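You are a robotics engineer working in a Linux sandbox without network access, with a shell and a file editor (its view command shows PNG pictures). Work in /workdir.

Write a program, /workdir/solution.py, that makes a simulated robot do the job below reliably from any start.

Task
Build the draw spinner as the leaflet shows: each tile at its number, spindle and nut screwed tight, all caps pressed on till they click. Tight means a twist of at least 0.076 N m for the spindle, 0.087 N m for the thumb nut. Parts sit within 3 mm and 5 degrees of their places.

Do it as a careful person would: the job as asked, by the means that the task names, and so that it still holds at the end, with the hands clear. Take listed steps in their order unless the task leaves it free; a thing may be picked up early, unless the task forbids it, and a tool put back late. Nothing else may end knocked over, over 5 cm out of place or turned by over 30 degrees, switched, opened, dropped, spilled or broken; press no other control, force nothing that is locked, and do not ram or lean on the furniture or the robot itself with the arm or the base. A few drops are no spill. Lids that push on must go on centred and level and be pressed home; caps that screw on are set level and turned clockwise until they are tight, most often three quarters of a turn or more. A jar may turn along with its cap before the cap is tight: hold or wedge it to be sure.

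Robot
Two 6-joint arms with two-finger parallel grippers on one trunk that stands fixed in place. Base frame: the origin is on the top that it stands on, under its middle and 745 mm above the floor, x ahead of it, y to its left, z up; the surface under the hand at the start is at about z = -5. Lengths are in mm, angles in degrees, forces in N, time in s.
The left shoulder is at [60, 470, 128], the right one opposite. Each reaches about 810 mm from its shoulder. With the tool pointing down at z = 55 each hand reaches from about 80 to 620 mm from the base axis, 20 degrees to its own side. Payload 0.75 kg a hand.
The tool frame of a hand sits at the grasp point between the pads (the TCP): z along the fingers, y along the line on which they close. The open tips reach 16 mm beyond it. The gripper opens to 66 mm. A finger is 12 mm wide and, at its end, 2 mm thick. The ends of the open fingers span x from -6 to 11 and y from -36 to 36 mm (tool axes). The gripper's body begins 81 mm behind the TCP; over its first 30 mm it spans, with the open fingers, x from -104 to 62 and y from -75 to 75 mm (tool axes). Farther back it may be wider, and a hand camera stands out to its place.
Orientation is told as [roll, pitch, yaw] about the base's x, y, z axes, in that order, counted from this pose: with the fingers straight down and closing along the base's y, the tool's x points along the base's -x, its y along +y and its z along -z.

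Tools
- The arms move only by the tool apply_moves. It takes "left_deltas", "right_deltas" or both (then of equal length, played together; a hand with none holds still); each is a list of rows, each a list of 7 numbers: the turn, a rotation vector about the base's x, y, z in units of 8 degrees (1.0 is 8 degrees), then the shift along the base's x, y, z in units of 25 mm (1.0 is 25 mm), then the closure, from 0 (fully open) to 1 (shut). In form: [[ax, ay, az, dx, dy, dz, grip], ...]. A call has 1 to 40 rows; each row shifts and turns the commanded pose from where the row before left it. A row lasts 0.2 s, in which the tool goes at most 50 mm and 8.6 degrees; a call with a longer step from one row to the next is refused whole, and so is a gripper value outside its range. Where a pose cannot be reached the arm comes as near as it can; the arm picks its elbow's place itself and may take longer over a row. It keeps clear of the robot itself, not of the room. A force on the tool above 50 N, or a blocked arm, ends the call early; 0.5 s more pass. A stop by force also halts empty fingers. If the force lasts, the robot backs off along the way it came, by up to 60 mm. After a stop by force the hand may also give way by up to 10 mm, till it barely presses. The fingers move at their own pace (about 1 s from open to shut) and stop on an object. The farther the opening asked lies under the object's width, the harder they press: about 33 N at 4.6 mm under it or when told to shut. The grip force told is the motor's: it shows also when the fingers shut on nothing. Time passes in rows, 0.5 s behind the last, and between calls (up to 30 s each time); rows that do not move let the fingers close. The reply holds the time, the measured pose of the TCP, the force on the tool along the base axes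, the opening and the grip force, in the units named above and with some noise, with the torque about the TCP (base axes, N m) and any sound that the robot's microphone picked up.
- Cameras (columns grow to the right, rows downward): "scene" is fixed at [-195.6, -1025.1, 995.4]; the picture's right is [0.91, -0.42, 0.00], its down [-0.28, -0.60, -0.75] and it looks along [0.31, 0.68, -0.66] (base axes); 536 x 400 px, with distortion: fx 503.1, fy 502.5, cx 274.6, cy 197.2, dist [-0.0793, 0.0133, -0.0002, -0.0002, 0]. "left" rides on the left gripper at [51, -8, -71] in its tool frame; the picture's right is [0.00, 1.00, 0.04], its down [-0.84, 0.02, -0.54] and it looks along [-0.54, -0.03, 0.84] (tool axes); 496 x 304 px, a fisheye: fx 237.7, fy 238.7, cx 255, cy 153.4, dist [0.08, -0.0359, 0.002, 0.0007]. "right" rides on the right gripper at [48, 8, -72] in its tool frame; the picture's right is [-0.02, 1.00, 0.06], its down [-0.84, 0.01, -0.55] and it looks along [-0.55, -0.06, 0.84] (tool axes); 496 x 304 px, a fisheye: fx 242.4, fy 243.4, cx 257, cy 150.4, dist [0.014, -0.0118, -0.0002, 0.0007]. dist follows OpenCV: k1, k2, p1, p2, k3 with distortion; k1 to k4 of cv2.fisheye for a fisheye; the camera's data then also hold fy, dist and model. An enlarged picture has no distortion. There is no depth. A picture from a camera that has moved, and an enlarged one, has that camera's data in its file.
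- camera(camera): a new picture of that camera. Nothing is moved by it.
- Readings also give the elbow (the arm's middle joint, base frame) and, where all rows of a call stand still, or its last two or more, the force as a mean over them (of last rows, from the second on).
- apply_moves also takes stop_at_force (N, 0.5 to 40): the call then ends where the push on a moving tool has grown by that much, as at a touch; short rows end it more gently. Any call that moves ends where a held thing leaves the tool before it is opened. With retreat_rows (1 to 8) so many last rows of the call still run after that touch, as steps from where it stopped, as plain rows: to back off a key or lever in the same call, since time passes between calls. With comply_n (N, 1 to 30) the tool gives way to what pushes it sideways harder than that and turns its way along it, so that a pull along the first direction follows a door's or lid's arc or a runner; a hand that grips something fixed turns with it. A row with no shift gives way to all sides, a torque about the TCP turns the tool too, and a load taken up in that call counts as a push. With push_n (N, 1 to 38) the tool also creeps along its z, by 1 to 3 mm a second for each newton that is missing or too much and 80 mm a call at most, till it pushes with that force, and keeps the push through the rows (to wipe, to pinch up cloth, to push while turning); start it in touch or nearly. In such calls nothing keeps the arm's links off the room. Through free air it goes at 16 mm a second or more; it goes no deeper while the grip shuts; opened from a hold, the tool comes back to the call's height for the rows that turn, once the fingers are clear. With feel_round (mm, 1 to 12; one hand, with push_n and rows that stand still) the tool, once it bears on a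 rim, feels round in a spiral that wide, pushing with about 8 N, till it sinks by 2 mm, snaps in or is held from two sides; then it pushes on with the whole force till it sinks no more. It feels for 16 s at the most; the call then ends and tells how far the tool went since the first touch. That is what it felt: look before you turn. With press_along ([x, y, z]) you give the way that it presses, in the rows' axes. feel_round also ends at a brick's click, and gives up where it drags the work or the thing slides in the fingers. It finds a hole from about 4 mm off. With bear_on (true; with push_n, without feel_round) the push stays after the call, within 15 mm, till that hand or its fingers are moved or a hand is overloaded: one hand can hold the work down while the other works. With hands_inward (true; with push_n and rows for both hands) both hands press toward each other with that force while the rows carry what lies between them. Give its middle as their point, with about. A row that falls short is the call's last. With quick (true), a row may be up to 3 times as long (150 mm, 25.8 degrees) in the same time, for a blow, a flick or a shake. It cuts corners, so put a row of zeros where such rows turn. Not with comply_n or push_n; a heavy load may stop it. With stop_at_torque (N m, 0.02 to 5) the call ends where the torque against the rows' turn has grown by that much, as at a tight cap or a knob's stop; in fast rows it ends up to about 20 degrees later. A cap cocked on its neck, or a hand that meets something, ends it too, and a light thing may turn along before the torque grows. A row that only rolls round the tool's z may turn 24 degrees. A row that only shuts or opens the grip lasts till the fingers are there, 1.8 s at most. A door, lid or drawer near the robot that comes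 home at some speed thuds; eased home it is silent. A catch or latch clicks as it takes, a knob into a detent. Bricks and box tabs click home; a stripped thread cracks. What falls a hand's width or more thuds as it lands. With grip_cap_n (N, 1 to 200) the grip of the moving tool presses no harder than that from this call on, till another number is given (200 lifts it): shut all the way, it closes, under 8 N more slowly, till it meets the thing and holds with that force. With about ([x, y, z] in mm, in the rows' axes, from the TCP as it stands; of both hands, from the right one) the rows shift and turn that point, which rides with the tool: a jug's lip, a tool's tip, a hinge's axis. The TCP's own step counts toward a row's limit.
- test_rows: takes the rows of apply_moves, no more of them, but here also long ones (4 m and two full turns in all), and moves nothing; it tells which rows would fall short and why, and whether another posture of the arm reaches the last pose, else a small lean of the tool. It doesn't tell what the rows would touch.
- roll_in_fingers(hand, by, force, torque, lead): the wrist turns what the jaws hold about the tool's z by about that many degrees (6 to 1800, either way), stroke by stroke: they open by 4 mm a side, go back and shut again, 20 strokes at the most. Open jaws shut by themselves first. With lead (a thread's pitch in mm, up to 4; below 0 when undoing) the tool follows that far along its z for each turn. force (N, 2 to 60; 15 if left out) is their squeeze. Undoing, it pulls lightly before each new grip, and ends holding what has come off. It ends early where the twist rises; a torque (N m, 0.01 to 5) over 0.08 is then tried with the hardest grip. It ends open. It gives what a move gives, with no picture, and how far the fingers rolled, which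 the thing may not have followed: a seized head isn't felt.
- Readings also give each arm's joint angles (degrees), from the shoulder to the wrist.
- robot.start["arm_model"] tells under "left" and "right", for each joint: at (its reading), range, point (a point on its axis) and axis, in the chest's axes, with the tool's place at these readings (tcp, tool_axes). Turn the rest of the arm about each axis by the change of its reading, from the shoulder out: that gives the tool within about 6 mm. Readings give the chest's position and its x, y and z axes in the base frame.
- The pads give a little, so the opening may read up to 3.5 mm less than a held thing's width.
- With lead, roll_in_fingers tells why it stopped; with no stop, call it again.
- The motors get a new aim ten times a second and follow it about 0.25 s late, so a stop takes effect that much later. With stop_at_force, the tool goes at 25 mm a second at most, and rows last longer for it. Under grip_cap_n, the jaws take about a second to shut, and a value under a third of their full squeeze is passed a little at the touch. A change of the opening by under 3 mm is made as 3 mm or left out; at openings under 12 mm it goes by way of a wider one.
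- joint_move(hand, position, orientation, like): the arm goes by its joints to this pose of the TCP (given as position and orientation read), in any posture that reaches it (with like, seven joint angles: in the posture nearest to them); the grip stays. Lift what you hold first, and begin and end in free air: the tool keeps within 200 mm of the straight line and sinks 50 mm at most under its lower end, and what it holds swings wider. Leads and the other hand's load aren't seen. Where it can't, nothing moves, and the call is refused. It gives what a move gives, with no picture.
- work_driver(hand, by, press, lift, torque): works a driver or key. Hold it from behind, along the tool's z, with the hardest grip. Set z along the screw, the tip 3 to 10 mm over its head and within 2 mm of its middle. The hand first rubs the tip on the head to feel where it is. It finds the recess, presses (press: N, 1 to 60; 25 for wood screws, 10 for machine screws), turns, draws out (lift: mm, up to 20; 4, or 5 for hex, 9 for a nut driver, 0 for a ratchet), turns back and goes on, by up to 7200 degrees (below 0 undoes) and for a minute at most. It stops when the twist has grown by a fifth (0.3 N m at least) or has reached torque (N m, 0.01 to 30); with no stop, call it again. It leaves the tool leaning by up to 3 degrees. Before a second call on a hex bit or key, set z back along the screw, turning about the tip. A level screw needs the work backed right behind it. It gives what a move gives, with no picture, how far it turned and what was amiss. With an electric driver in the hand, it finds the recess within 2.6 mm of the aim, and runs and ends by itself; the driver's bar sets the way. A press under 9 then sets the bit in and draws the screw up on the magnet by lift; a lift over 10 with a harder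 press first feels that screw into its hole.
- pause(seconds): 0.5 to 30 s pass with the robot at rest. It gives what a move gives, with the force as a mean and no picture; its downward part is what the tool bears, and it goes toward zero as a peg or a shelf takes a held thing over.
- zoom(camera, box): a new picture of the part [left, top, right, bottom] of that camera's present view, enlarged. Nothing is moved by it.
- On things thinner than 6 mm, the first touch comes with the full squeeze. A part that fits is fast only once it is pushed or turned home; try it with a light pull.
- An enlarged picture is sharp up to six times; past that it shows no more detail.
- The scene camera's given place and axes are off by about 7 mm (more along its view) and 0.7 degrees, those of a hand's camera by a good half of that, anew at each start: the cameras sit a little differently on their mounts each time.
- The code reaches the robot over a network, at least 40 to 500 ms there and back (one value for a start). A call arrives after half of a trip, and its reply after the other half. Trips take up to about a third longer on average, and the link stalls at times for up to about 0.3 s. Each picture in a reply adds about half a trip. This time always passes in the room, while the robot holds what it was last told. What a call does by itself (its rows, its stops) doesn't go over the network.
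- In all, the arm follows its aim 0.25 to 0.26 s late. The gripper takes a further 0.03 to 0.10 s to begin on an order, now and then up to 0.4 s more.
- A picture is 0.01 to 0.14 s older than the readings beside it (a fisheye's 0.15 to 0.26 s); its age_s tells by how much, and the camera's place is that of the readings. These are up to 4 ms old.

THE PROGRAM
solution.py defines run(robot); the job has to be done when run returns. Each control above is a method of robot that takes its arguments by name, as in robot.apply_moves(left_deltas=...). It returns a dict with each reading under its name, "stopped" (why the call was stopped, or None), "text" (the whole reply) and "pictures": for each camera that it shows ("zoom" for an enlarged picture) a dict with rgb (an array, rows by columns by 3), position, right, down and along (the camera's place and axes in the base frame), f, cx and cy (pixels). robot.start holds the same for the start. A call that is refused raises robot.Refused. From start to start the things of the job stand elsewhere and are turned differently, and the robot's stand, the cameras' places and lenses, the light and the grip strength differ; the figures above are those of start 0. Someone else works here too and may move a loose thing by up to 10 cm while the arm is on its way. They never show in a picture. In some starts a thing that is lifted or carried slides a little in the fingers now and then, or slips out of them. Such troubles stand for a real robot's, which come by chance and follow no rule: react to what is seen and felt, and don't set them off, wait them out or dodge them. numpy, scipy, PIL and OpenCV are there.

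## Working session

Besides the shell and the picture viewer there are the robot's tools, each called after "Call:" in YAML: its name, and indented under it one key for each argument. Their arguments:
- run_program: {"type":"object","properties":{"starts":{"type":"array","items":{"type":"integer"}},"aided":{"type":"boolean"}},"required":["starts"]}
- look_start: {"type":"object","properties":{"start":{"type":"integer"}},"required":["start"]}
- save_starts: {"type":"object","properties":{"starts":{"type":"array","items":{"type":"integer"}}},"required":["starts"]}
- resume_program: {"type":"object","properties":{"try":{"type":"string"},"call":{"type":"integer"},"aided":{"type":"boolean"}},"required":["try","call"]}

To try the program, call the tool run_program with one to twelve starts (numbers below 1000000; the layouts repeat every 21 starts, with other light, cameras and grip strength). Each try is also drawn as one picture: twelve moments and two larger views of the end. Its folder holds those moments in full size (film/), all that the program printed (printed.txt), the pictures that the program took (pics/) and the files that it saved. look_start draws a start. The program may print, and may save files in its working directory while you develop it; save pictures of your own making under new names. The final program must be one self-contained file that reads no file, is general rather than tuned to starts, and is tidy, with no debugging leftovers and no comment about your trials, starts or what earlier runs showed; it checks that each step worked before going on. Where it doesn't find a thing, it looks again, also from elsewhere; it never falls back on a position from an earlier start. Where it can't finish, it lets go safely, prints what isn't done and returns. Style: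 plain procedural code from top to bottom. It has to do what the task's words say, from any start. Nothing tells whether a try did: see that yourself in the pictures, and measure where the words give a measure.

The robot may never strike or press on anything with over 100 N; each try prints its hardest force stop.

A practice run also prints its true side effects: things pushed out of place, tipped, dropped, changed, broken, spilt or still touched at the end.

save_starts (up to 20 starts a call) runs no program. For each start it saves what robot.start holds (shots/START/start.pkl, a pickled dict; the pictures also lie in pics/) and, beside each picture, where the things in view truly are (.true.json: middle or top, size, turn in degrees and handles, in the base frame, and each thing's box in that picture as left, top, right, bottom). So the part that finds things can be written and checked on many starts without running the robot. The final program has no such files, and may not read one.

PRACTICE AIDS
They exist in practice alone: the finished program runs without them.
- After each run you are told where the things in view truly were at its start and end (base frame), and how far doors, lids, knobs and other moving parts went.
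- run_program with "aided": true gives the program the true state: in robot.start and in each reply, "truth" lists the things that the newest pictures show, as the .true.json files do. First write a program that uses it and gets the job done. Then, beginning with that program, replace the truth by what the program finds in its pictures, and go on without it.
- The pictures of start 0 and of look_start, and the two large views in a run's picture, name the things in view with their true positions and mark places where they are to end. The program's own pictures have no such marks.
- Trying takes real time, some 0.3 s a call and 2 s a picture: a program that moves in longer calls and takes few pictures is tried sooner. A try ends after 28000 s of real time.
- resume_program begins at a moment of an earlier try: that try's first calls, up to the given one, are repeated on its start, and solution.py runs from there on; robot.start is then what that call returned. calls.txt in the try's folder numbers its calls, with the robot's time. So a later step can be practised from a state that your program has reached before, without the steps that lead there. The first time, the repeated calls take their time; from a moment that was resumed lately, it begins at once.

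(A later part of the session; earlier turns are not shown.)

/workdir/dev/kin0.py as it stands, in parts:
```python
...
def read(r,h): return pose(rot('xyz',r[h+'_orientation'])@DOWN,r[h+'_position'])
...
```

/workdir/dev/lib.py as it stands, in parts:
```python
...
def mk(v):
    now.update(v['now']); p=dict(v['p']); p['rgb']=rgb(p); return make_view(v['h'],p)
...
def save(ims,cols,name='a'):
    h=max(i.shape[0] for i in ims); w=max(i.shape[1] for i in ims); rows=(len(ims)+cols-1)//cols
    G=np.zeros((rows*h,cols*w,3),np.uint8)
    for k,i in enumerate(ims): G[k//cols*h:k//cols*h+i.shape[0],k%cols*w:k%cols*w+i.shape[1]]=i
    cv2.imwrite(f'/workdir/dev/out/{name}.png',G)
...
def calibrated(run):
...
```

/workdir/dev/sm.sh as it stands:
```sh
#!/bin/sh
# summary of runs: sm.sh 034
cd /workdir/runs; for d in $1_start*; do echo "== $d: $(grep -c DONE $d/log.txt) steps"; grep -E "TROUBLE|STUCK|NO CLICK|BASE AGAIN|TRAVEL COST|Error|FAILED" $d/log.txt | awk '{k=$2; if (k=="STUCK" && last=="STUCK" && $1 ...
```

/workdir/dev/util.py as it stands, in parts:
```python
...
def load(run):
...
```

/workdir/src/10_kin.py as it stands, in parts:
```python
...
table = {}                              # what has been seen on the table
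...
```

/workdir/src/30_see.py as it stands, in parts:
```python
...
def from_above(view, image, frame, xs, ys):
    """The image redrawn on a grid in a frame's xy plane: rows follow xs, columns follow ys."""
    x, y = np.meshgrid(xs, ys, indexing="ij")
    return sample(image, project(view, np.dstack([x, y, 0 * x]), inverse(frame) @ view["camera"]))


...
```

Call:
run_program:
  starts: [55,63,65,66,67,68,69,70,71,72,73,74]
  aided: true

```text
start 55: the program ran to its end; ended at 1761 s after 1038 calls; force stops 0; side effects: none; picture: runs/040_start55/film.png
truly, at the start (base frame, mm): yellow team tile middle [309.0, 367.0, -2.0], turned -102.0 degrees; green team tile middle [183.0, 349.0, -2.0], turned -114.0 degrees; red team tile middle [293.0, 200.0, -2.0], turned 100.0 degrees; blue team tile middle [439.0, -266.0, -2.0], turned -63.0 degrees; purple team tile middle [383.0, 250.0, -2.0], turned -76.0 degrees; ball bearing middle [203.0, -347.0, -4.0], turned 50.0 degrees; spinner arrow middle [21.0, 144.0, 1.0], turned 41.0 degrees; white spacer middle [415.0, -109.0, -4.0], turned -135.0 degrees; brass stud cap middle [79.0, -137.0, -3.0], turned 82.0 degrees; brass stud cap middle [86.0, -178.0, -3.0], turned -120.0 degrees; brass stud cap middle [122.0, -225.0, -3.0], turned 11.0 degrees; brass stud cap middle [253.0, -272.0, -3.0], turned 17.0 degrees; brass stud cap middle [316.0, -388.0, -3.0], turned 106.0 degrees; spindle middle [320.0, -209.0, 0.0], turned -148.0 degrees; thumb nut middle [114.0, 17.0, -3.0], turned 139.0 degrees; green end cap middle [205.0, -425.0, -1.0], turned -46.0 degrees
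truly, at the end (base frame, mm): yellow team tile middle [208.0, -34.0, 23.0], turned -78.0 degrees; green team tile middle [239.0, 37.0, 23.0], turned -149.0 degrees; red team tile middle [316.0, 30.0, 23.0], turned 139.0 degrees; blue team tile middle [333.0, -45.0, 23.0], turned 67.0 degrees; purple team tile middle [266.0, -85.0, 23.0], turned -5.0 degrees; ball bearing middle [272.0, -19.0, 45.0], turned -71.0 degrees; spinner arrow middle [263.0, -22.0, 60.0], turned -167.0 degrees; white spacer middle [272.0, -20.0, 75.0], turned -121.0 degrees; brass stud cap middle [232.0, 49.0, 37.0], turned -125.0 degrees; brass stud cap middle [195.0, -37.0, 37.0], turned -136.0 degrees; brass stud cap middle [265.0, -99.0, 37.0], turned -9.0 degrees; brass stud cap middle [325.0, 41.0, 37.0], turned -80.0 degrees; brass stud cap middle [346.0, -51.0, 37.0], turned 143.0 degrees; spindle middle [273.0, -20.0, 60.0], turned 94.0 degrees; thumb nut middle [273.0, -20.0, 87.0], turned -144.0 degrees; green end cap middle [273.0, -20.0, 103.0], turned 117.0 degrees
The spinner is built.

start 63: the program ran to its end; ended at 1605 s after 998 calls; force stops 0; side effects: none; picture: runs/040_start63/film.png
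truly, at the start (base frame, mm): yellow team tile middle [147.0, 90.0, 2.0], turned 39.0 degrees; green team tile middle [396.0, 376.0, 2.0], turned -73.0 degrees; red team tile middle [175.0, 331.0, 2.0], turned 67.0 degrees; blue team tile middle [498.0, 120.0, 2.0], turned 101.0 degrees; purple team tile middle [380.0, -400.0, 2.0], turned 45.0 degrees; ball bearing middle [245.0, -357.0, 0.0], turned 1.0 degrees; spinner arrow middle [327.0, 145.0, 5.0], turned -47.0 degrees; white spacer middle [115.0, -235.0, 0.0], turned -53.0 degrees; brass stud cap middle [110.0, -132.0, 2.0], turned -93.0 degrees; brass stud cap middle [202.0, -231.0, 2.0], turned -73.0 degrees; brass stud cap middle [171.0, -223.0, 2.0], turned 29.0 degrees; brass stud cap middle [362.0, -521.0, 2.0], turned -67.0 degrees; spindle middle [418.0, -234.0, 39.0], turned -88.0 degrees; thumb nut middle [360.0, -258.0, 1.0], turned -113.0 degrees; green end cap middle [196.0, -461.0, 4.0], turned 166.0 degrees; spinner base middle [341.0, -94.0, 19.0], turned -88.0 degrees
truly, at the end (base frame, mm): yellow team tile middle [274.0, -96.0, 27.0], turned -88.0 degrees; green team tile middle [318.0, -31.0, 27.0], turned -160.0 degrees; red team tile middle [393.0, -53.0, 27.0], turned 128.0 degrees; blue team tile middle [395.0, -131.0, 27.0], turned 56.0 degrees; purple team tile middle [322.0, -157.0, 27.0], turned -16.0 degrees; ball bearing middle [341.0, -93.0, 49.0], turned -69.0 degrees; spinner arrow middle [345.0, -101.0, 64.0], turned -59.0 degrees; white spacer middle [341.0, -93.0, 79.0], turned -66.0 degrees; brass stud cap middle [313.0, -19.0, 41.0], turned -102.0 degrees; brass stud cap middle [404.0, -45.0, 41.0], turned 105.0 degrees; brass stud cap middle [407.0, -139.0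, 41.0], turned 56.0 degrees; brass stud cap middle [319.0, -171.0, 41.0], turned -40.0 degrees; brass stud cap middle [261.0, -97.0, 41.0], turned -4.0 degrees; spindle middle [341.0, -94.0, 64.0], turned 39.0 degrees; thumb nut middle [341.0, -94.0, 92.0], turned 60.0 degrees; green end cap middle [341.0, -94.0, 108.0], turned 155.0 degrees
210 s: the tile is no longer where it was
384 s: the left arm was stopped: stopped in row 6 (left hand): the held thing left the tool; the commanded pose is now the measured one
The spinner is built.

start 65: the program ran to its end; ended at 1776 s after 1035 calls; force stops 0; side effects: none; picture: runs/040_start65/film.png
truly, at the start (base frame, mm): yellow team tile middle [137.0, 267.0, 2.0], turned -150.0 degrees; green team tile middle [437.0, 288.0, 2.0], turned 158.0 degrees; red team tile middle [-14.0, 256.0, 2.0], turned 34.0 degrees; blue team tile middle [264.0, 383.0, 2.0], turned -82.0 degrees; purple team tile middle [324.0, 221.0, 2.0], turned -98.0 degrees; ball bearing middle [145.0, -231.0, 0.0], turned 97.0 degrees; spinner arrow middle [283.0, -492.0, 5.0], turned -32.0 degrees; white spacer middle [419.0, -87.0, 0.0], turned 63.0 degrees; brass stud cap middle [233.0, -398.0, 2.0], turned 152.0 degrees; brass stud cap middle [184.0, -185.0, 2.0], turned -69.0 degrees; brass stud cap middle [400.0, 156.0, 2.0], turned -92.0 degrees; brass stud cap middle [324.0, -306.0, 2.0], turned -112.0 degrees; brass stud cap middle [173.0, -291.0, 2.0], turned 76.0 degrees; spindle middle [362.0, -251.0, 5.0], turned -145.0 degrees; thumb nut middle [109.0, -106.0, 1.0], turned 165.0 degrees; green end cap middle [254.0, -293.0, 4.0], turned 93.0 degrees
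truly, at the end (base frame, mm): yellow team tile middle [211.0, 62.0, 27.0], turned -139.0 degrees; green team tile middle [289.0, 69.0, 27.0], turned 150.0 degrees; red team tile middle [320.0, -2.0, 27.0], turned 78.0 degrees; blue team tile middle [263.0, -54.0, 27.0], turned 6.0 degrees; purple team tile middle [196.0, -14.0, 27.0], turned -66.0 degrees; ball bearing middle [256.0, 12.0, 50.0], turned -162.0 degrees; spinner arrow middle [257.0, 4.0, 65.0], turned -78.0 degrees; white spacer middle [256.0, 12.0, 80.0], turned -89.0 degrees; brass stud cap middle [183.0, -20.0, 42.0], turned 161.0 degrees; brass stud cap middle [203.0, 72.0, 42.0], turned -41.0 degrees; brass stud cap middle [296.0, 82.0, 42.0], turned 70.0 degrees; brass stud cap middle [334.0, -4.0, 42.0], turned 13.0 degrees; brass stud cap middle [264.0, -67.0, 42.0], turned 97.0 degrees; spindle middle [256.0, 12.0, 65.0], turned 127.0 degrees; thumb nut middle [256.0, 12.0, 92.0], turned -25.0 degrees; green end cap middle [256.0, 12.0, 108.0], turned -151.0 degrees
The spinner is built.

start 66: the program ran to its end; ended at 1857 s after 1110 calls; force stops 0; side effects: none; picture: runs/040_start66/film.png
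truly, at the start (base frame, mm): yellow team tile middle [256.0, 333.0, 1.0], turned -147.0 degrees; green team tile middle [386.0, 224.0, 1.0], turned 81.0 degrees; red team tile middle [513.0, 398.0, 1.0], turned 35.0 degrees; blue team tile middle [263.0, 437.0, 1.0], turned -48.0 degrees; purple team tile middle [493.0, 261.0, 1.0], turned 59.0 degrees; ball bearing middle [404.0, -249.0, -1.0], turned -15.0 degrees; spinner arrow middle [108.0, -283.0, 4.0], turned -166.0 degrees; white spacer middle [466.0, -171.0, -1.0], turned 174.0 degrees; brass stud cap middle [296.0, -129.0, 0.0], turned 170.0 degrees; brass stud cap middle [373.0, -196.0, 0.0], turned -94.0 degrees; brass stud cap middle [134.0, -133.0, 0.0], turned -26.0 degrees; brass stud cap middle [302.0, -311.0, 0.0], turned 161.0 degrees; brass stud cap middle [290.0, -196.0, 0.0], turned -52.0 degrees; spindle middle [418.0, -186.0, 38.0], turned -87.0 degrees; thumb nut middle [252.0, -259.0, 0.0], turned 64.0 degrees; green end cap middle [148.0, -335.0, 2.0], turned -157.0 degrees
truly, at the end (base frame, mm): yellow team tile middle [285.0, 37.0, 26.0], turned -101.0 degrees; green team tile middle [341.0, 91.0, 26.0], turned -172.0 degrees; red team tile middle [409.0, 54.0, 26.0], turned 115.0 degrees; blue team tile middle [396.0, -23.0, 26.0], turned 43.0 degrees; purple team tile middle [318.0, -33.0, 26.0], turned -28.0 degrees; ball bearing middle [350.0, 25.0, 48.0], turned 19.0 degrees; spinner arrow middle [352.0, 34.0, 63.0], turned 80.0 degrees; white spacer middle [350.0, 25.0, 78.0], turned 133.0 degrees; brass stud cap middle [422.0, 59.0, 40.0], turned 74.0 degrees; brass stud cap middle [340.0, 104.0, 40.0], turned -13.0 degrees; brass stud cap middle [271.0, 40.0, 40.0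], turned -157.0 degrees; brass stud cap middle [405.0, -33.0, 40.0], turned 39.0 degrees; brass stud cap middle [312.0, -45.0, 40.0], turned -66.0 degrees; spindle middle [350.0, 25.0, 63.0], turned 136.0 degrees; thumb nut middle [350.0, 25.0, 90.0], turned -87.0 degrees; green end cap middle [350.0, 25.0, 106.0], turned -14.0 degrees
The spinner is built.

start 67: the program ran to its end; ended at 1570 s after 972 calls; force stops 0; side effects: none; picture: runs/040_start67/film.png
truly, at the start (base frame, mm): yellow team tile middle [474.0, 320.0, 4.0], turned 24.0 degrees; green team tile middle [541.0, -343.0, 4.0], turned 57.0 degrees; red team tile middle [274.0, 256.0, 4.0], turned -110.0 degrees; blue team tile middle [454.0, 220.0, 4.0], turned -79.0 degrees; purple team tile middle [120.0, 125.0, 4.0], turned 122.0 degrees; ball bearing middle [256.0, -340.0, 2.0], turned -25.0 degrees; spinner arrow middle [233.0, 396.0, 7.0], turned 42.0 degrees; white spacer middle [240.0, -137.0, 2.0], turned 14.0 degrees; brass stud cap middle [113.0, -201.0, 4.0], turned 3.0 degrees; brass stud cap middle [320.0, -463.0, 4.0], turned 148.0 degrees; brass stud cap middle [142.0, -223.0, 4.0], turned -75.0 degrees; brass stud cap middle [505.0, -117.0, 4.0], turned 83.0 degrees; brass stud cap middle [308.0, -326.0, 4.0], turned -132.0 degrees; spindle middle [486.0, -155.0, 41.0], turned -72.0 degrees; thumb nut middle [194.0, -340.0, 3.0], turned -68.0 degrees; green end cap middle [345.0, -385.0, 5.0], turned 139.0 degrees
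truly, at the end (base frame, mm): yellow team tile middle [275.0, 17.0, 29.0], turned -77.0 degrees; green team tile middle [305.0, 89.0, 29.0], turned -149.0 degrees; red team tile middle [383.0, 82.0, 29.0], turned 139.0 degrees; blue team tile middle [400.0, 6.0, 29.0], turned 67.0 degrees; purple team tile middle [333.0, -34.0, 29.0], turned -5.0 degrees; ball bearing middle [339.0, 31.0, 51.0], turned 127.0 degrees; spinner arrow middle [337.0, 41.0, 66.0], turned 103.0 degrees; white spacer middle [339.0, 32.0, 81.0], turned -1.0 degrees; brass stud cap middle [298.0, 101.0, 43.0], turned -11.0 degrees; brass stud cap middle [412.0, 1.0, 43.0], turned -24.0 degrees; brass stud cap middle [391.0, 92.0, 43.0], turned -41.0 degrees; brass stud cap middle [332.0, -48.0, 43.0], turned -101.0 degrees; brass stud cap middle [261.0, 14.0, 43.0], turned -102.0 degrees; spindle middle [339.0, 32.0, 66.0], turned 107.0 degrees; thumb nut middle [339.0, 32.0, 93.0], turned 143.0 degrees; green end cap middle [339.0, 32.0, 110.0], turned -87.0 degrees
The spinner is built.

start 68: the program ran to its end; ended at 1847 s after 1054 calls; force stops 0; side effects: none; picture: runs/040_start68/film.png
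truly, at the start (base frame, mm): yellow team tile middle [365.0, 372.0, -2.0], turned 9.0 degrees; green team tile middle [356.0, 225.0, -2.0], turned 76.0 degrees; red team tile middle [471.0, 240.0, -2.0], turned 99.0 degrees; blue team tile middle [166.0, 298.0, -2.0], turned -37.0 degrees; purple team tile middle [531.0, 331.0, -2.0], turned -16.0 degrees; ball bearing middle [153.0, -195.0, -4.0], turned 166.0 degrees; spinner arrow middle [573.0, -318.0, 1.0], turned -35.0 degrees; white spacer middle [247.0, -412.0, -4.0], turned -19.0 degrees; brass stud cap middle [254.0, -141.0, -2.0], turned 23.0 degrees; brass stud cap middle [199.0, -147.0, -2.0], turned 117.0 degrees; brass stud cap middle [198.0, -261.0, -2.0], turned -72.0 degrees; brass stud cap middle [114.0, -263.0, -2.0], turned 27.0 degrees; brass stud cap middle [338.0, -244.0, -2.0], turned -3.0 degrees; spindle middle [389.0, -170.0, 1.0], turned 86.0 degrees; thumb nut middle [405.0, -282.0, -3.0], turned -165.0 degrees; green end cap middle [257.0, -332.0, -1.0], turned 161.0 degrees
truly, at the end (base frame, mm): yellow team tile middle [295.0, 48.0, 23.0], turned -126.0 degrees; green team tile middle [368.0, 72.0, 23.0], turned 162.0 degrees; red team tile middle [415.0, 9.0, 23.0], turned 90.0 degrees; blue team tile middle [369.0, -55.0, 23.0], turned 18.0 degrees; purple team tile middle [295.0, -30.0, 23.0], turned -54.0 degrees; ball bearing middle [349.0, 9.0, 45.0], turned -139.0 degrees; spinner arrow middle [354.0, 16.0, 60.0], turned 54.0 degrees; white spacer middle [349.0, 8.0, 75.0], turned -130.0 degrees; brass stud cap middle [373.0, 85.0, 37.0], turned 67.0 degrees; brass stud cap middle [284.0, 55.0, 37.0], turned 112.0 degrees; brass stud cap middle [374.0, -67.0,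 37.0], turned -68.0 degrees; brass stud cap middle [284.0, -39.0, 37.0], turned 4.0 degrees; brass stud cap middle [429.0, 9.0, 37.0], turned 27.0 degrees; spindle middle [349.0, 9.0, 60.0], turned 52.0 degrees; thumb nut middle [349.0, 9.0, 87.0], turned 56.0 degrees; green end cap middle [349.0, 9.0, 104.0], turned -24.0 degrees
The spinner is built.

start 69: the program ran to its end; ended at 1662 s after 1021 calls; force stops 0; side effects: none; picture: runs/040_start69/film.png
truly, at the start (base frame, mm): yellow team tile middle [293.0, 352.0, 4.0], turned 78.0 degrees; green team tile middle [350.0, -373.0, 4.0], turned 110.0 degrees; red team tile middle [89.0, 175.0, 4.0], turned -152.0 degrees; blue team tile middle [83.0, 290.0, 4.0], turned -177.0 degrees; purple team tile middle [232.0, 199.0, 4.0], turned -95.0 degrees; ball bearing middle [201.0, -435.0, 2.0], turned 46.0 degrees; spinner arrow middle [320.0, 202.0, 7.0], turned -113.0 degrees; white spacer middle [125.0, -269.0, 2.0], turned 139.0 degrees; brass stud cap middle [185.0, -222.0, 4.0], turned -102.0 degrees; brass stud cap middle [289.0, -316.0, 4.0], turned -8.0 degrees; brass stud cap middle [32.0, -321.0, 4.0], turned 68.0 degrees; brass stud cap middle [153.0, -359.0, 4.0], turned 5.0 degrees; brass stud cap middle [365.0, -244.0, 4.0], turned -145.0 degrees; spindle middle [289.0, -193.0, 7.0], turned 80.0 degrees; thumb nut middle [147.0, -318.0, 3.0], turned -24.0 degrees; leaflet middle [537.0, 46.0, 130.0], turned -81.0 degrees
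truly, at the end (base frame, mm): yellow team tile middle [167.0, -42.0, 29.0], turned -74.0 degrees; green team tile middle [195.0, 32.0, 29.0], turned -145.0 degrees; red team tile middle [271.0, 29.0, 29.0], turned 142.0 degrees; blue team tile middle [292.0, -46.0, 29.0], turned 70.0 degrees; purple team tile middle [229.0, -89.0, 29.0], turned -2.0 degrees; ball bearing middle [231.0, -23.0, 51.0], turned 18.0 degrees; spinner arrow middle [223.0, -26.0, 66.0], turned -165.0 degrees; white spacer middle [231.0, -24.0, 81.0], turned -160.0 degrees; brass stud cap middle [280.0, 40.0, 43.0], turned -20.0 degrees; brass stud cap middle [186.0, 43.0, 43.0], turned 41.0 degrees; brass stud cap middle [306.0, -51.0, 43.0], turned -115.0 degrees; brass stud cap middle [228.0, -103.0, 43.0], turned -117.0 degrees; brass stud cap middle [154.0, -45.0, 43.0], turned -99.0 degrees; spindle middle [231.0, -23.0, 66.0], turned 151.0 degrees; thumb nut middle [231.0, -23.0, 93.0], turned -127.0 degrees; green end cap middle [231.0, -23.0, 110.0], turned -46.0 degrees
1563 s: the end cap is no longer where it was
The spinner is built.

start 70: the program ran to its end; ended at 2343 s after 1169 calls; force stops 1, the hardest at 50 N; side effects: none; picture: runs/040_start70/film.png
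truly, at the start (base frame, mm): yellow team tile middle [234.0, 483.0, 6.0], turned -89.0 degrees; green team tile middle [443.0, 210.0, 6.0], turned -107.0 degrees; red team tile middle [350.0, 362.0, 6.0], turned -122.0 degrees; blue team tile middle [367.0, 223.0, 6.0], turned -106.0 degrees; purple team tile middle [253.0, 258.0, 6.0], turned 100.0 degrees; ball bearing middle [477.0, 100.0, 4.0], turned -42.0 degrees; spinner arrow middle [470.0, -290.0, 9.0], turned -97.0 degrees; white spacer middle [195.0, -305.0, 4.0], turned 83.0 degrees; brass stud cap middle [150.0, -60.0, 6.0], turned 89.0 degrees; brass stud cap middle [84.0, -46.0, 6.0], turned 86.0 degrees; brass stud cap middle [83.0, -154.0, 6.0], turned 53.0 degrees; brass stud cap middle [160.0, -225.0, 6.0], turned 93.0 degrees; brass stud cap middle [236.0, -208.0, 6.0], turned -66.0 degrees; spindle middle [293.0, -204.0, 9.0], turned 61.0 degrees; thumb nut middle [325.0, -288.0, 5.0], turned -146.0 degrees; green end cap middle [334.0, -379.0, 7.0], turned 155.0 degrees
truly, at the end (base frame, mm): yellow team tile middle [284.0, 21.0, 31.0], turned -113.0 degrees; green team tile middle [349.0, 61.0, 31.0], turned 175.0 degrees; red team tile middle [409.0, 10.0, 31.0], turned 103.0 degrees; blue team tile middle [377.0, -62.0, 31.0], turned 31.0 degrees; purple team tile middle [300.0, -54.0, 31.0], turned -41.0 degrees; ball bearing middle [344.0, -5.0, 53.0], turned -6.0 degrees; spinner arrow middle [351.0, 0.0, 68.0], turned 37.0 degrees; white spacer middle [344.0, -6.0, 83.0], turned -46.0 degrees; brass stud cap middle [270.0, 26.0, 45.0], turned 127.0 degrees; brass stud cap middle [291.0, -65.0, 45.0], turned -75.0 degrees; brass stud cap middle [351.0, 75.0, 45.0], turned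 34.0 degrees; brass stud cap middle [385.0, -73.0, 45.0], turned 78.0 degrees; brass stud cap middle [422.0, 13.0, 45.0], turned -37.0 degrees; spindle middle [344.0, -5.0, 68.0], turned -3.0 degrees; thumb nut middle [344.0, -5.0, 95.0], turned -15.0 degrees; green end cap middle [344.0, -5.0, 112.0], turned 134.0 degrees
478 s: the tile is no longer where it was
995 s: the left arm was stopped: stopped in row 3 (left hand): the force on the tool passed its limit at 50 N (the readings are from after the stop); the commanded pose is now the measured one
1392 s: the spindle sits askew in the fingers
The spinner is built.

start 71: the program ran to its end; ended at 1707 s after 1051 calls; force stops 0; side effects: none; picture: runs/040_start71/film.png
truly, at the start (base frame, mm): yellow team tile middle [287.0, 284.0, 3.0], turned 102.0 degrees; green team tile middle [442.0, 192.0, 3.0], turned 102.0 degrees; red team tile middle [102.0, 129.0, 3.0], turned 59.0 degrees; blue team tile middle [352.0, 161.0, 3.0], turned -59.0 degrees; purple team tile middle [471.0, 380.0, 3.0], turned 147.0 degrees; ball bearing middle [479.0, -362.0, 1.0], turned 80.0 degrees; spinner arrow middle [566.0, -295.0, 6.0], turned 172.0 degrees; white spacer middle [131.0, -359.0, 1.0], turned 131.0 degrees; brass stud cap middle [299.0, -197.0, 2.0], turned -52.0 degrees; brass stud cap middle [187.0, -187.0, 2.0], turned 167.0 degrees; brass stud cap middle [294.0, -339.0, 2.0], turned 132.0 degrees; brass stud cap middle [423.0, -349.0, 2.0], turned 12.0 degrees; brass stud cap middle [351.0, -412.0, 2.0], turned 147.0 degrees; spindle middle [446.0, -229.0, 5.0], turned -91.0 degrees; thumb nut middle [482.0, 74.0, 2.0], turned -103.0 degrees; green end cap middle [349.0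, -327.0, 4.0], turned 128.0 degrees
truly, at the end (base frame, mm): yellow team tile middle [325.0, -67.0, 28.0], turned -88.0 degrees; green team tile middle [368.0, -3.0, 28.0], turned -160.0 degrees; red team tile middle [444.0, -25.0, 28.0], turned 128.0 degrees; blue team tile middle [446.0, -103.0, 28.0], turned 56.0 degrees; purple team tile middle [374.0, -129.0, 28.0], turned -16.0 degrees; ball bearing middle [391.0, -66.0, 50.0], turned -156.0 degrees; spinner arrow middle [396.0, -73.0, 65.0], turned -58.0 degrees; white spacer middle [391.0, -66.0, 80.0], turned -136.0 degrees; brass stud cap middle [454.0, -16.0, 42.0], turned -88.0 degrees; brass stud cap middle [458.0, -110.0, 42.0], turned 164.0 degrees; brass stud cap middle [369.0, -142.0, 42.0], turned 137.0 degrees; brass stud cap middle [364.0, 10.0, 42.0], turned 107.0 degrees; brass stud cap middle [311.0, -68.0, 42.0], turned -166.0 degrees; spindle middle [391.0, -65.0, 65.0], turned 70.0 degrees; thumb nut middle [391.0, -65.0, 92.0], turned 34.0 degrees; green end cap middle [391.0, -65.0, 108.0], turned -126.0 degrees
806 s: the stud cap is no longer where it was
The spinner is built.

start 72: the program ran to its end; ended at 2021 s after 1008 calls; force stops 0; side effects: none; picture: runs/040_start72/film.png
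truly, at the start (base frame, mm): yellow team tile middle [371.0, 282.0, 5.0], turned -103.0 degrees; green team tile middle [499.0, 308.0, 5.0], turned 80.0 degrees; red team tile middle [192.0, 184.0, 5.0], turned -90.0 degrees; blue team tile middle [545.0, 196.0, 5.0], turned -73.0 degrees; purple team tile middle [425.0, -392.0, 5.0], turned -93.0 degrees; ball bearing middle [252.0, -511.0, 3.0], turned -157.0 degrees; spinner arrow middle [340.0, 136.0, 8.0], turned -77.0 degrees; white spacer middle [107.0, -161.0, 3.0], turned 148.0 degrees; brass stud cap middle [126.0, -362.0, 4.0], turned 111.0 degrees; brass stud cap middle [488.0, -195.0, 4.0], turned 12.0 degrees; brass stud cap middle [200.0, -339.0, 4.0], turned 135.0 degrees; brass stud cap middle [167.0, -350.0, 4.0], turned 169.0 degrees; brass stud cap middle [320.0, -466.0, 4.0], turned -54.0 degrees; spindle middle [338.0, -280.0, 7.0], turned -143.0 degrees; thumb nut middle [268.0, -372.0, 4.0], turned -91.0 degrees; green end cap middle [143.0, -288.0, 6.0], turned -132.0 degrees
truly, at the end (base frame, mm): yellow team tile middle [308.0, -102.0, 30.0], turned -80.0 degrees; green team tile middle [344.0, -33.0, 30.0], turned -153.0 degrees; red team tile middle [420.0, -45.0, 30.0], turned 135.0 degrees; blue team tile middle [432.0, -122.0, 30.0], turned 63.0 degrees; purple team tile middle [363.0, -157.0, 30.0], turned -9.0 degrees; ball bearing middle [373.0, -91.0, 52.0], turned 60.0 degrees; spinner arrow middle [379.0, -99.0, 67.0], turned -52.0 degrees; white spacer middle [373.0, -92.0, 82.0], turned 110.0 degrees; brass stud cap middle [361.0, -171.0, 44.0], turned 86.0 degrees; brass stud cap middle [337.0, -20.0, 44.0], turned -97.0 degrees; brass stud cap middle [430.0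, -35.0, 44.0], turned 14.0 degrees; brass stud cap middle [445.0, -128.0, 44.0], turned 34.0 degrees; brass stud cap middle [294.0, -104.0, 44.0], turned -1.0 degrees; spindle middle [374.0, -92.0, 67.0], turned -53.0 degrees; thumb nut middle [374.0, -92.0, 94.0], turned 69.0 degrees; green end cap middle [374.0, -92.0, 110.0], turned 147.0 degrees
270 s: the tile is no longer where it was
The spinner is built.

start 73: the program ran to its end; ended at 1721 s after 1077 calls; force stops 0; side effects: none; picture: runs/040_start73/film.png
truly, at the start (base frame, mm): yellow team tile middle [235.0, 180.0, 0.0], turned 4.0 degrees; green team tile middle [375.0, 165.0, 0.0], turned 97.0 degrees; red team tile middle [468.0, 198.0, 0.0], turned -111.0 degrees; blue team tile middle [428.0, 368.0, 0.0], turned 18.0 degrees; purple team tile middle [259.0, 352.0, 0.0], turned 19.0 degrees; ball bearing middle [222.0, -308.0, -2.0], turned -40.0 degrees; spinner arrow middle [339.0, -386.0, 3.0], turned -48.0 degrees; white spacer middle [87.0, -321.0, -2.0], turned -157.0 degrees; brass stud cap middle [154.0, -173.0, -1.0], turned 46.0 degrees; brass stud cap middle [57.0, -83.0, -1.0], turned -155.0 degrees; brass stud cap middle [90.0, -162.0, -1.0], turned 128.0 degrees; brass stud cap middle [162.0, -317.0, -1.0], turned -149.0 degrees; brass stud cap middle [239.0, -414.0, -1.0], turned -172.0 degrees; spindle middle [275.0, -175.0, 2.0], turned -117.0 degrees; thumb nut middle [450.0, -215.0, -1.0], turned -99.0 degrees; green end cap middle [64.0, -281.0, 1.0], turned 56.0 degrees
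truly, at the end (base frame, mm): yellow team tile middle [224.0, 12.0, 25.0], turned -103.0 degrees; green team tile middle [283.0, 63.0, 25.0], turned -175.0 degrees; red team tile middle [349.0, 24.0, 25.0], turned 113.0 degrees; blue team tile middle [332.0, -53.0, 25.0], turned 41.0 degrees; purple team tile middle [254.0, -59.0, 25.0], turned -31.0 degrees; ball bearing middle [289.0, -3.0, 47.0], turned -128.0 degrees; spinner arrow middle [282.0, 4.0, 62.0], turned 137.0 degrees; white spacer middle [288.0, -3.0, 77.0], turned -82.0 degrees; brass stud cap middle [211.0, 16.0, 39.0], turned 49.0 degrees; brass stud cap middle [247.0, -71.0, 39.0], turned 80.0 degrees; brass stud cap middle [282.0, 77.0, 39.0], turned 88.0 degrees; brass stud cap middle [341.0, -63.0, 39.0], turned 163.0 degrees; brass stud cap middle [362.0, 29.0, 39.0], turned 75.0 degrees; spindle middle [289.0, -2.0, 62.0], turned 71.0 degrees; thumb nut middle [289.0, -2.0, 89.0], turned -27.0 degrees; green end cap middle [289.0, -2.0, 105.0], turned 134.0 degrees
1376 s: the right arm was stopped: stopped in row 6 (right hand): the held thing left the tool; the commanded pose is now the measured one
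The spinner is built.

start 74: the program ran to its end; ended at 1826 s after 994 calls; force stops 0; side effects: none; picture: runs/040_start74/film.png
truly, at the start (base frame, mm): yellow team tile middle [461.0, 167.0, 3.0], turned -120.0 degrees; green team tile middle [354.0, 173.0, 3.0], turned 78.0 degrees; red team tile middle [389.0, 299.0, 3.0], turned 136.0 degrees; blue team tile middle [527.0, -269.0, 3.0], turned -29.0 degrees; purple team tile middle [84.0, 195.0, 3.0], turned 161.0 degrees; ball bearing middle [269.0, -321.0, 1.0], turned -32.0 degrees; spinner arrow middle [261.0, 323.0, 6.0], turned -7.0 degrees; white spacer middle [45.0, -308.0, 1.0], turned 116.0 degrees; brass stud cap middle [226.0, -198.0, 2.0], turned 61.0 degrees; brass stud cap middle [296.0, -465.0, 2.0], turned 64.0 degrees; brass stud cap middle [50.0, -243.0, 2.0], turned -18.0 degrees; brass stud cap middle [174.0, -306.0, 2.0], turned -117.0 degrees; brass stud cap middle [78.0, -131.0, 2.0], turned 58.0 degrees; spindle middle [281.0, -253.0, 40.0], turned -76.0 degrees; thumb nut middle [326.0, -239.0, 2.0], turned -89.0 degrees; green end cap middle [219.0, -417.0, 4.0], turned 83.0 degrees
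truly, at the end (base frame, mm): yellow team tile middle [275.0, -44.0, 28.0], turned -101.0 degrees; green team tile middle [331.0, 10.0, 28.0], turned -173.0 degrees; red team tile middle [400.0, -27.0, 28.0], turned 115.0 degrees; blue team tile middle [385.0, -104.0, 28.0], turned 43.0 degrees; purple team tile middle [308.0, -114.0, 28.0], turned -28.0 degrees; ball bearing middle [340.0, -56.0, 50.0], turned -20.0 degrees; spinner arrow middle [337.0, -47.0, 65.0], turned 109.0 degrees; white spacer middle [340.0, -56.0, 80.0], turned -178.0 degrees; brass stud cap middle [329.0, 24.0, 42.0], turned -153.0 degrees; brass stud cap middle [412.0, -21.0, 42.0], turned -129.0 degrees; brass stud cap middle [395.0, -114.0, 42.0], turned -64.0 degrees; brass stud cap middle [302.0, -126.0, 42.0], turned 155.0 degrees; brass stud cap middle [261.0, -41.0, 42.0], turned 77.0 degrees; spindle middle [340.0, -56.0, 65.0], turned 93.0 degrees; thumb nut middle [340.0, -56.0, 92.0], turned 75.0 degrees; green end cap middle [340.0, -56.0, 108.0], turned 12.0 degrees
The spinner is built.
```

```bash
cd /workdir/dev && ./sm.sh 040; grep -n -B22 -A8 "passed its limit" ../runs/040_start70/log.txt | grep -v "settle\|lower" | head -50 | cut -c1-170; cat v2.py; ls ../runs/040_start70/pics | head -30; cat lib.py | head -60
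```

```text
== 040_start55: 16 steps
283  STUCK [ 0.1 -0.8 21.3] [1.6, -5.2, 4.0]
1014  STUCK [-0.2 -0.3  3.8] [0.0, -2.8, -1.5]
== 040_start63: 16 steps
134 TROUBLE the tile is no longer where it was [([322.7, -296.2, -16.2], -76.0, 0)]
253 TROUBLE the left arm was stopped: DROP [([-63.4, 262.5, -16.2], 98.0, 0)]
== 040_start65: 16 steps
== 040_start66: 16 steps
264 BASE AGAIN [-0.  -0.   0.2 -0.5 -0.5  0.5]
== 040_start67: 16 steps
== 040_start68: 16 steps
== 040_start69: 16 steps
157  STUCK [ 0.7  1.1 21.8] [0.7, 2.5, 3.8]
879  STUCK [-0.3 -0.  14.3] [-1.3, -3.8, 1.0]
955 TROUBLE the end cap is no longer where it was [([181.8, 154.9, -15.4], -47.0, 0)]
== 040_start70: 16 steps
252 TROUBLE the tile is no longer where it was [([-247.6, -189.4, -18.2], 115.0, 0)]
521 TROUBLE the left arm was stopped: stopped in row 3 (left hand): the force on the tool passed its limit at 50 N (the readings are from after the st
730 TROUBLE the spindle sits askew in the fingers [([4.3, 4.7, 136.8], 2.0, 2)]
== 040_start71: 16 steps
545 TROUBLE the stud cap is no longer where it was [([-58.0, -70.7, 19.4], -166.0, 0)]
== 040_start72: 16 steps
131 TROUBLE the tile is no longer where it was [([299.9, -241.8, -15.9], 78.0, 0)]
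== 040_start73: 16 steps
18 CAMERA CALIBRATION FAILED right
474  STUCK [ 0.4 -0.3  4.5] [-3.3, -5.7, 0.9]
883 TROUBLE the right arm was stopped: DROP [([-203.5, 171.6, -16.7], -102.0, 0)]
951  STUCK [-0.3 -0.1 14.2] [0.1, 0.9, 2.9]
== 040_start74: 16 steps
340-497  ON [0.3 0.1 0.5] [-5.0, -8.5, 0.1]
341-497  ON [0.3 0.1 0.5] [-5.0, -8.5, 0.1]
342-500  after [0.6 0.  0.2] 0.92 1.0
343-504  base [ 0.  -0.  -0.  -0.6  0.1  0.2] [28 32 36 38]
356-517  touch left lean 9.0 [ 1.2  0.1 -0.5] 1.93
357-518   push 12 [ 0.5  0.9 -0.6] [3.5, -3.4, 13.9]
358-519   push 18.0 [ 0.4  1.  -0.6] [1.5, 0.9, 19.3]
359:520 ! apply_moves heard: snap | stops so far: 1, the hardest at 50 N | stopped in row 3 (left hand): the force on the tool passed its limit at 50 N (the readings are 
360:521 TROUBLE the left arm was stopped: stopped in row 3 (left hand): the force on the tool passed its limit at 50 N (the readings are from after the stop); the command
361-522 ! apply_moves stops so far: 1, the hardest at 50 N
362-523 ! joint_move stops so far: 1, the hardest at 50 N
363-524 ! apply_moves stops so far: 1, the hardest at 50 N
364-525 ! joint_move stops so far: 1, the hardest at 50 N
365-526 ! apply_moves stops so far: 1, the hardest at 50 N
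366-527  after [-2.1  2.1  0. ] 0.0 0.04
367-528 ! apply_moves stops so far: 1, the hardest at 50 N
368-529 ! apply_moves stops so far: 1, the hardest at 50 N
# python3 v2.py scale cols run:n,n,n run:n ...   (append d for dots)
exec(open("lib.py").read())
import sys
sc=float(sys.argv[1]); cols=int(sys.argv[2]); ims=[]
for a in sys.argv[3:]:
    run,ns=a.split(':'); run=os.path.basename(glob.glob('/workdir/runs/'+run.replace('_','_start'))[0]); S,V=calibrated(run)
    for n in ns.split(','):
        dots=n.endswith('d'); n=int(n.rstrip('d')); v=min(V,key=lambda v:abs(v['n']-n+0.1)); w=mk(v); nt=v['note']
        cam=inverse(nt['pose'])@w['camera'] if nt.get('pose') is not None else None
        pcs=[] if cam is None or not dots else part_edges(w,cam,nt['kind']) if 'kind' in nt else [label_edges(),rim_edges(cam[:3,3])]
        im=draw(w,cam,pcs,sc,dots); cv2.putText(im,f"{run[9:]} {v['n']} {v['tag']}",(3,14),0,.5,(0,255,255),1); ims.append(im)
save(ims,cols)
000_left.json
000_left.png
000_right.json
000_right.png
000_scene.json
000_scene.png
006_zoom.json
006_zoom.png
008_zoom.json
008_zoom.png
011_zoom.json
011_zoom.png
017_zoom.json
017_zoom.png
020_zoom.json
020_zoom.png
022_zoom.json
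022_zoom.png
024_zoom.json
024_zoom.png
025_zoom.json
025_zoom.png
028_zoom.json
028_zoom.png
029_zoom.json
029_zoom.png
032_zoom.json
032_zoom.png
033_zoom.json
033_zoom.png
import glob as _g
from util import *
for _f in sorted(_g.glob('/workdir/src/*.py')): exec(compile(open(_f).read(),_f,'exec'))
class Fake:
    def __init__(s,start): s.start=start
def open_run(run):
    S,V=views(run if '/' in run else '/workdir/runs/'+run)
    for h in HANDS:
        if h in S['pictures']: S['pictures'][h]['rgb']=np.zeros((304,496,3),np.uint8)
    set_up(Fake(S)); return S,V
def mk(v):
    now.update(v['now']); p=dict(v['p']); p['rgb']=rgb(p); return make_view(v['h'],p)
def draw(view,cam,pieces,sc=1,mask=True):
    im=(view['rgb'][:,:,::-1]*255).astype(np.uint8); im=cv2.resize(im,None,fx=sc,fy=sc,interpolation=cv2.INTER_CUBIC if sc>1 else cv2.INTER_AREA)
    if mask:
        cs,_=cv2.findContours(view['fingers'].astype(np.uint8),cv2.RETR_LIST,cv2.CHAIN_APPROX_SIMPLE); cv2.drawContours(im,[(c*sc).astype(np.int32) for c in cs],-1,(255,128,0),1)
    for pc in pieces:
        for u in project(view,pc[0],cam):
            if abs(u).max()<2000: cv2.circle(im,tuple(np.round(((u+0.5)*sc-0.5)*16).astype(int)),14,(255,0,255),-1,cv2.LINE_AA,4)
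    return im
def save(ims,cols,name='a'):
    h=max(i.shape[0] for i in ims); w=max(i.shape[1] for i in ims); rows=(len(ims)+cols-1)//cols
    G=np.zeros((rows*h,cols*w,3),np.uint8)
    for k,i in enumerate(ims): G[k//cols*h:k//cols*h+i.shape[0],k%cols*w:k%cols*w+i.shape[1]]=i
    cv2.imwrite(f'/workdir/dev/out/{name}.png',G)
def six(T): return np.r_[turn_between(np.eye(4),T),T[:3,3]]
def calibrated(run):
    "opens a run with the calibration that it noted, or one made here"
    S,V=open_run(run); f=f'/workdir/dev/out/cal_{run}.pkl'; kw=None
    for n,name,k,r,t in load(run):
        if name=='note:cal': kw=k; break
    if kw is None and os.path.exists(f): kw=pickle.load(open(f,'rb'))
    if kw is None:
        for h in HANDS:
            told=arms[h]['told_mount']
            x,c=fit_outline([mk(v) for v in V if v['tag']=='fingers' and v['h']==h],finger_edges,lambda _,x:told@nudge(x),np.zeros(6),[.35]*3+[5]*3,(50,30,15,8,4,2,2)); arms[h]['mount']=told@nudge(x)
        ws=[mk(v) for v in V if v['tag']=='base']; sg=[(w,find_base(w,19)) for w in ws]; sg=[s for s in sg if s[1] is not None]; print(run,len(sg),'of',len(ws))
        calibrate_arms(sg); kw=dict(arms={h:{k:v for k,v in arms[h].items() if k!='lens'} for h in HANDS},table=dict(table)); pickle.dump(kw,open(f,'wb'))
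    for h in HANDS: arms[h].update(kw['arms'][h])
    table.update(kw['table']); table['z']=table['base'][2,3]-BASE_HEIGHT; return S,V
def resumed(run,first):
    calibrated(first); return views('/workdir/runs/'+run)[1]
def show(V,tags,sc=0.6,cols=6,lo=0,hi=1e9,dots=True):
    ims=[]
    for v in V:
        if (v['tag'] in tags or not tags) and lo<=v['n']<=hi:
            w=mk(v); n=v['note']; cam=inverse(n['pose'])@w['camera'] if n.get('pose') is not None else None
            pcs=[] if cam is None or not dots else part_edges(w,cam,n['kind']) if 'kind' in n else [label_edges(),rim_edges(cam[:3,3])]
            im=draw(w,cam,pcs,sc,dots); cv2.putText(im,f"{v['n']} {v['tag']}",(3,14),0,.5,(0,255,255),1); ims.append(im)
    save(ims,cols)

def log(*a): pass
def states(run):
    A={}
    with open(f'/workdir/runs/{run}/state.pkl','rb') as f:
        while True:
            try: n,a,t=pickle.load(f)
            except EOFError: break
            A[n]=(a,t)
    return A
```

```bash
cd /workdir/dev && cat > lf.py <<'E'
exec(open("lib.py").read())
import sys
ims=[]
for run in sorted(glob.glob('/workdir/runs/040_start*'))[1:10]:
    run=os.path.basename(run); S,V=calibrated(run)
    vs=[v for v in V if v['tag']=='leaflet']
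    best=None
    for v in vs:
        w=mk(v); f=from_above(w,w['rgb'],table['leaflet'],np.arange(300,0,-0.8),np.arange(210,-210,-0.8))
        s=np.isfinite(f).mean()
        if best is None or s>best[0]: best=s,f
    ims.append((np.nan_to_num(best[1])[:,:,::-1]*255).astype(np.uint8))
save(ims,3)
E
python3 lf.py
```

```text
(no output)
```

View /workdir/dev/out/a.png

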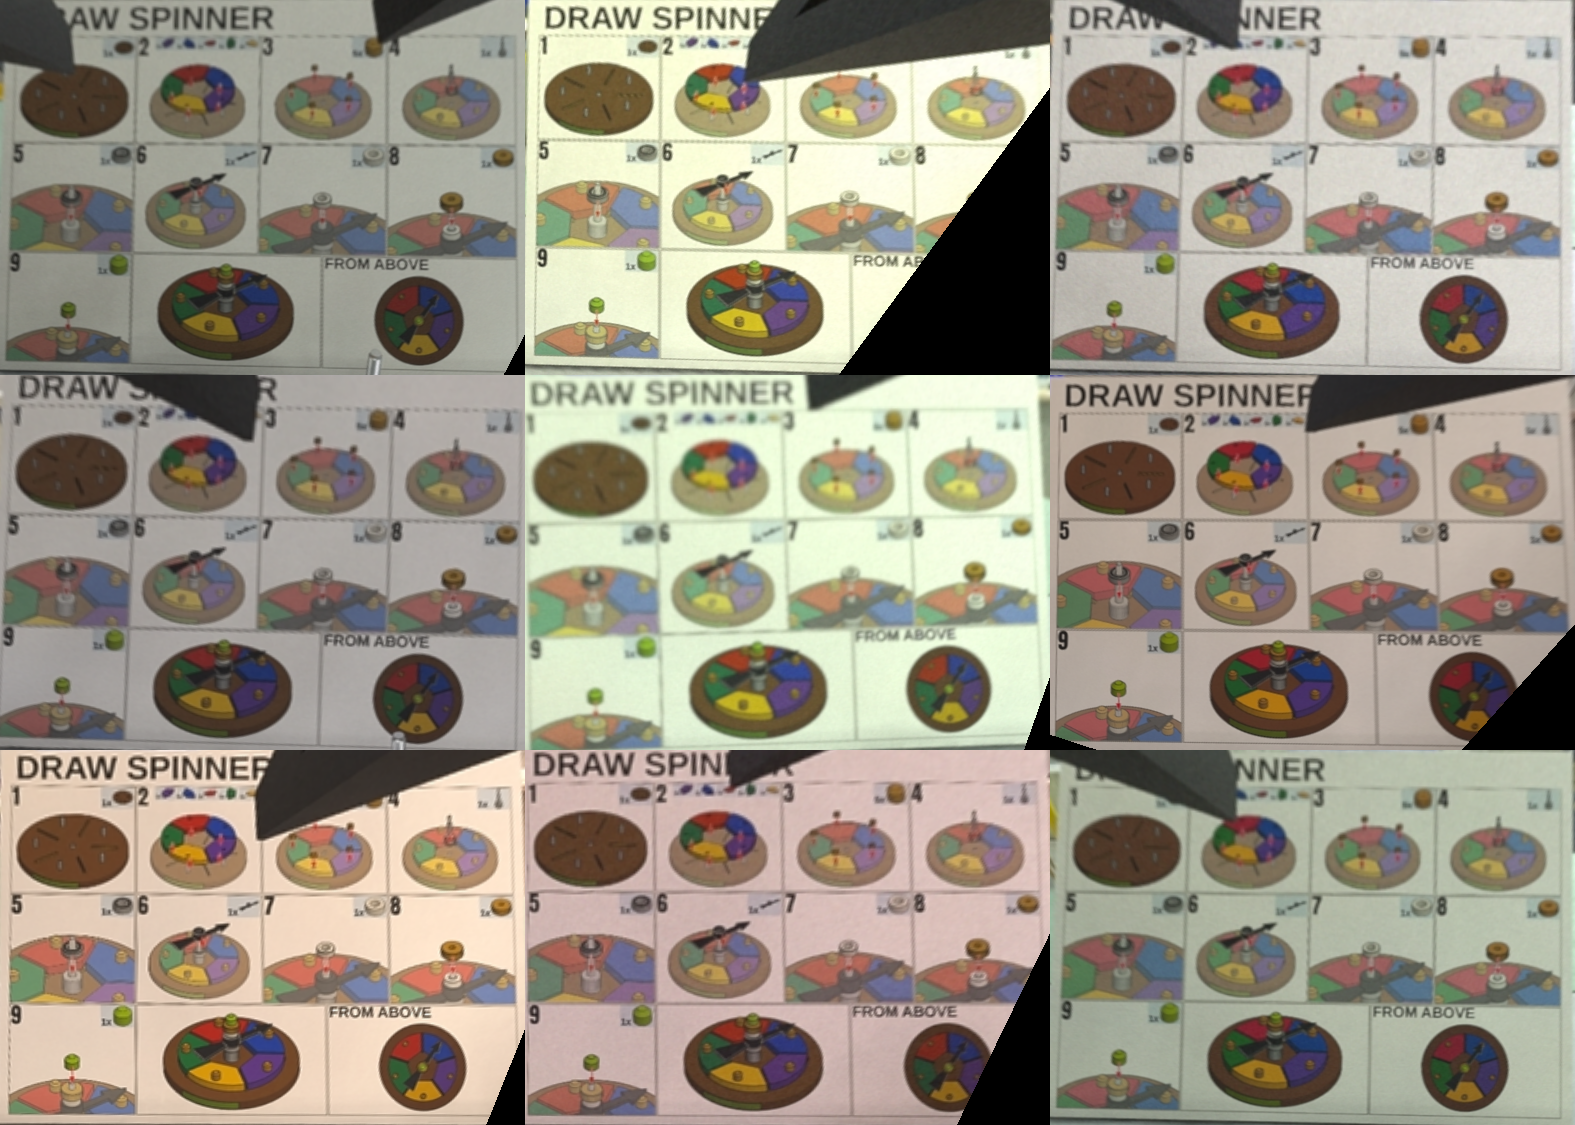

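```bash
cd /workdir; ls shots | head -30; ls shots/1/pics; python3 -c "
import json
d=json.load(open('shots/1/pics/000_scene.true.json'))
print(type(d)); 
for t in (d if isinstance(d,list) else d.items()): print(str(t)[:400])
"; ls runs | head -50 | tr '\n' ' '; grep -h "DONE arrow" runs/040*/log.txt
```

```text
0
1
10
11
12
13
14
15
16
17
18
19
2
20
3
4
5
6
7
8
9
000_left.json
000_left.png
000_left.true.json
000_right.json
000_right.png
000_right.true.json
000_scene.json
000_scene.png
000_scene.true.json
<class 'dict'>
('time_s', 0.0)
('things', [{'name': 'yellow team tile', 'centre': [342.0, 265.0, -2.0], 'size': [106.0, 56.0, 14.0], 'yaw': 100.0, 'tilt': 0, 'foot_top_z': [-9.0, 5.0], 'box': [158, 160, 200, 182]}, {'name': 'green team tile', 'centre': [245.0, 246.0, -2.0], 'size': [106.0, 56.0, 14.0], 'yaw': -180.0, 'tilt': 0, 'foot_top_z': [-9.0, 5.0], 'box': [163, 187, 189, 227]}, {'name': 'red team tile', 'centre': [495.0, 
003_start1 004_start16 004_start3 005_start0 006_start19 006_start40 006_start61 007_start19 007_start29 008_start19 008_start29 009_start0 009_start1 009_start10 009_start11 009_start2 009_start3 009_start4 009_start5 009_start6 009_start7 009_start8 009_start9 010_start19 011_start12 011_start13 011_start14 011_start19 012_start11 012_start3 013_start11 013_start3 014_start3 015_start3 016_start3 017_start3 018_start3 019_start3 020_start3 021_start3 022_start3 023_start3 024_start3 025_start21 025_start22 025_start23 025_start24 025_start25 025_start26 025_start27 826 DONE arrow  1351.0 [([12.8, 0.8, 43.9], -167.0, 0)]
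820 DONE arrow  1269.1 [([-6.7, 9.2, 45.8], -59.0, 0)]
849 DONE arrow  1404.8 [([-7.2, 6.5, 45.7], -78.0, 0)]
885 DONE arrow  1440.8 [([1.3, -10.3, 44.2], 80.0, 0)]
773 DONE arrow  1211.3 [([0.2, -7.2, 41.2], 103.0, 0)]
838 DONE arrow  1424.5 [([-3.3, -4.8, 43.5], 56.0, 0)]
803 DONE arrow  1281.0 [([11.0, 1.2, 45.6], -164.0, 0)]
942 DONE arrow  1868.5 [([-1.5, -5.0, 43.8], 37.0, 0)]
845 DONE arrow  1325.6 [([-10.3, 6.6, 42.4], -58.0, 0)]
829 DONE arrow  1631.3 [([-8.9, 3.5, 46.1], -52.0, 0)]
823 DONE arrow  1287.4 [([9.1, -4.9, 46.3], 137.0, 0)]
803 DONE arrow  1446.5 [([7.7, -9.2, 42.1], 110.0, 0)]
```

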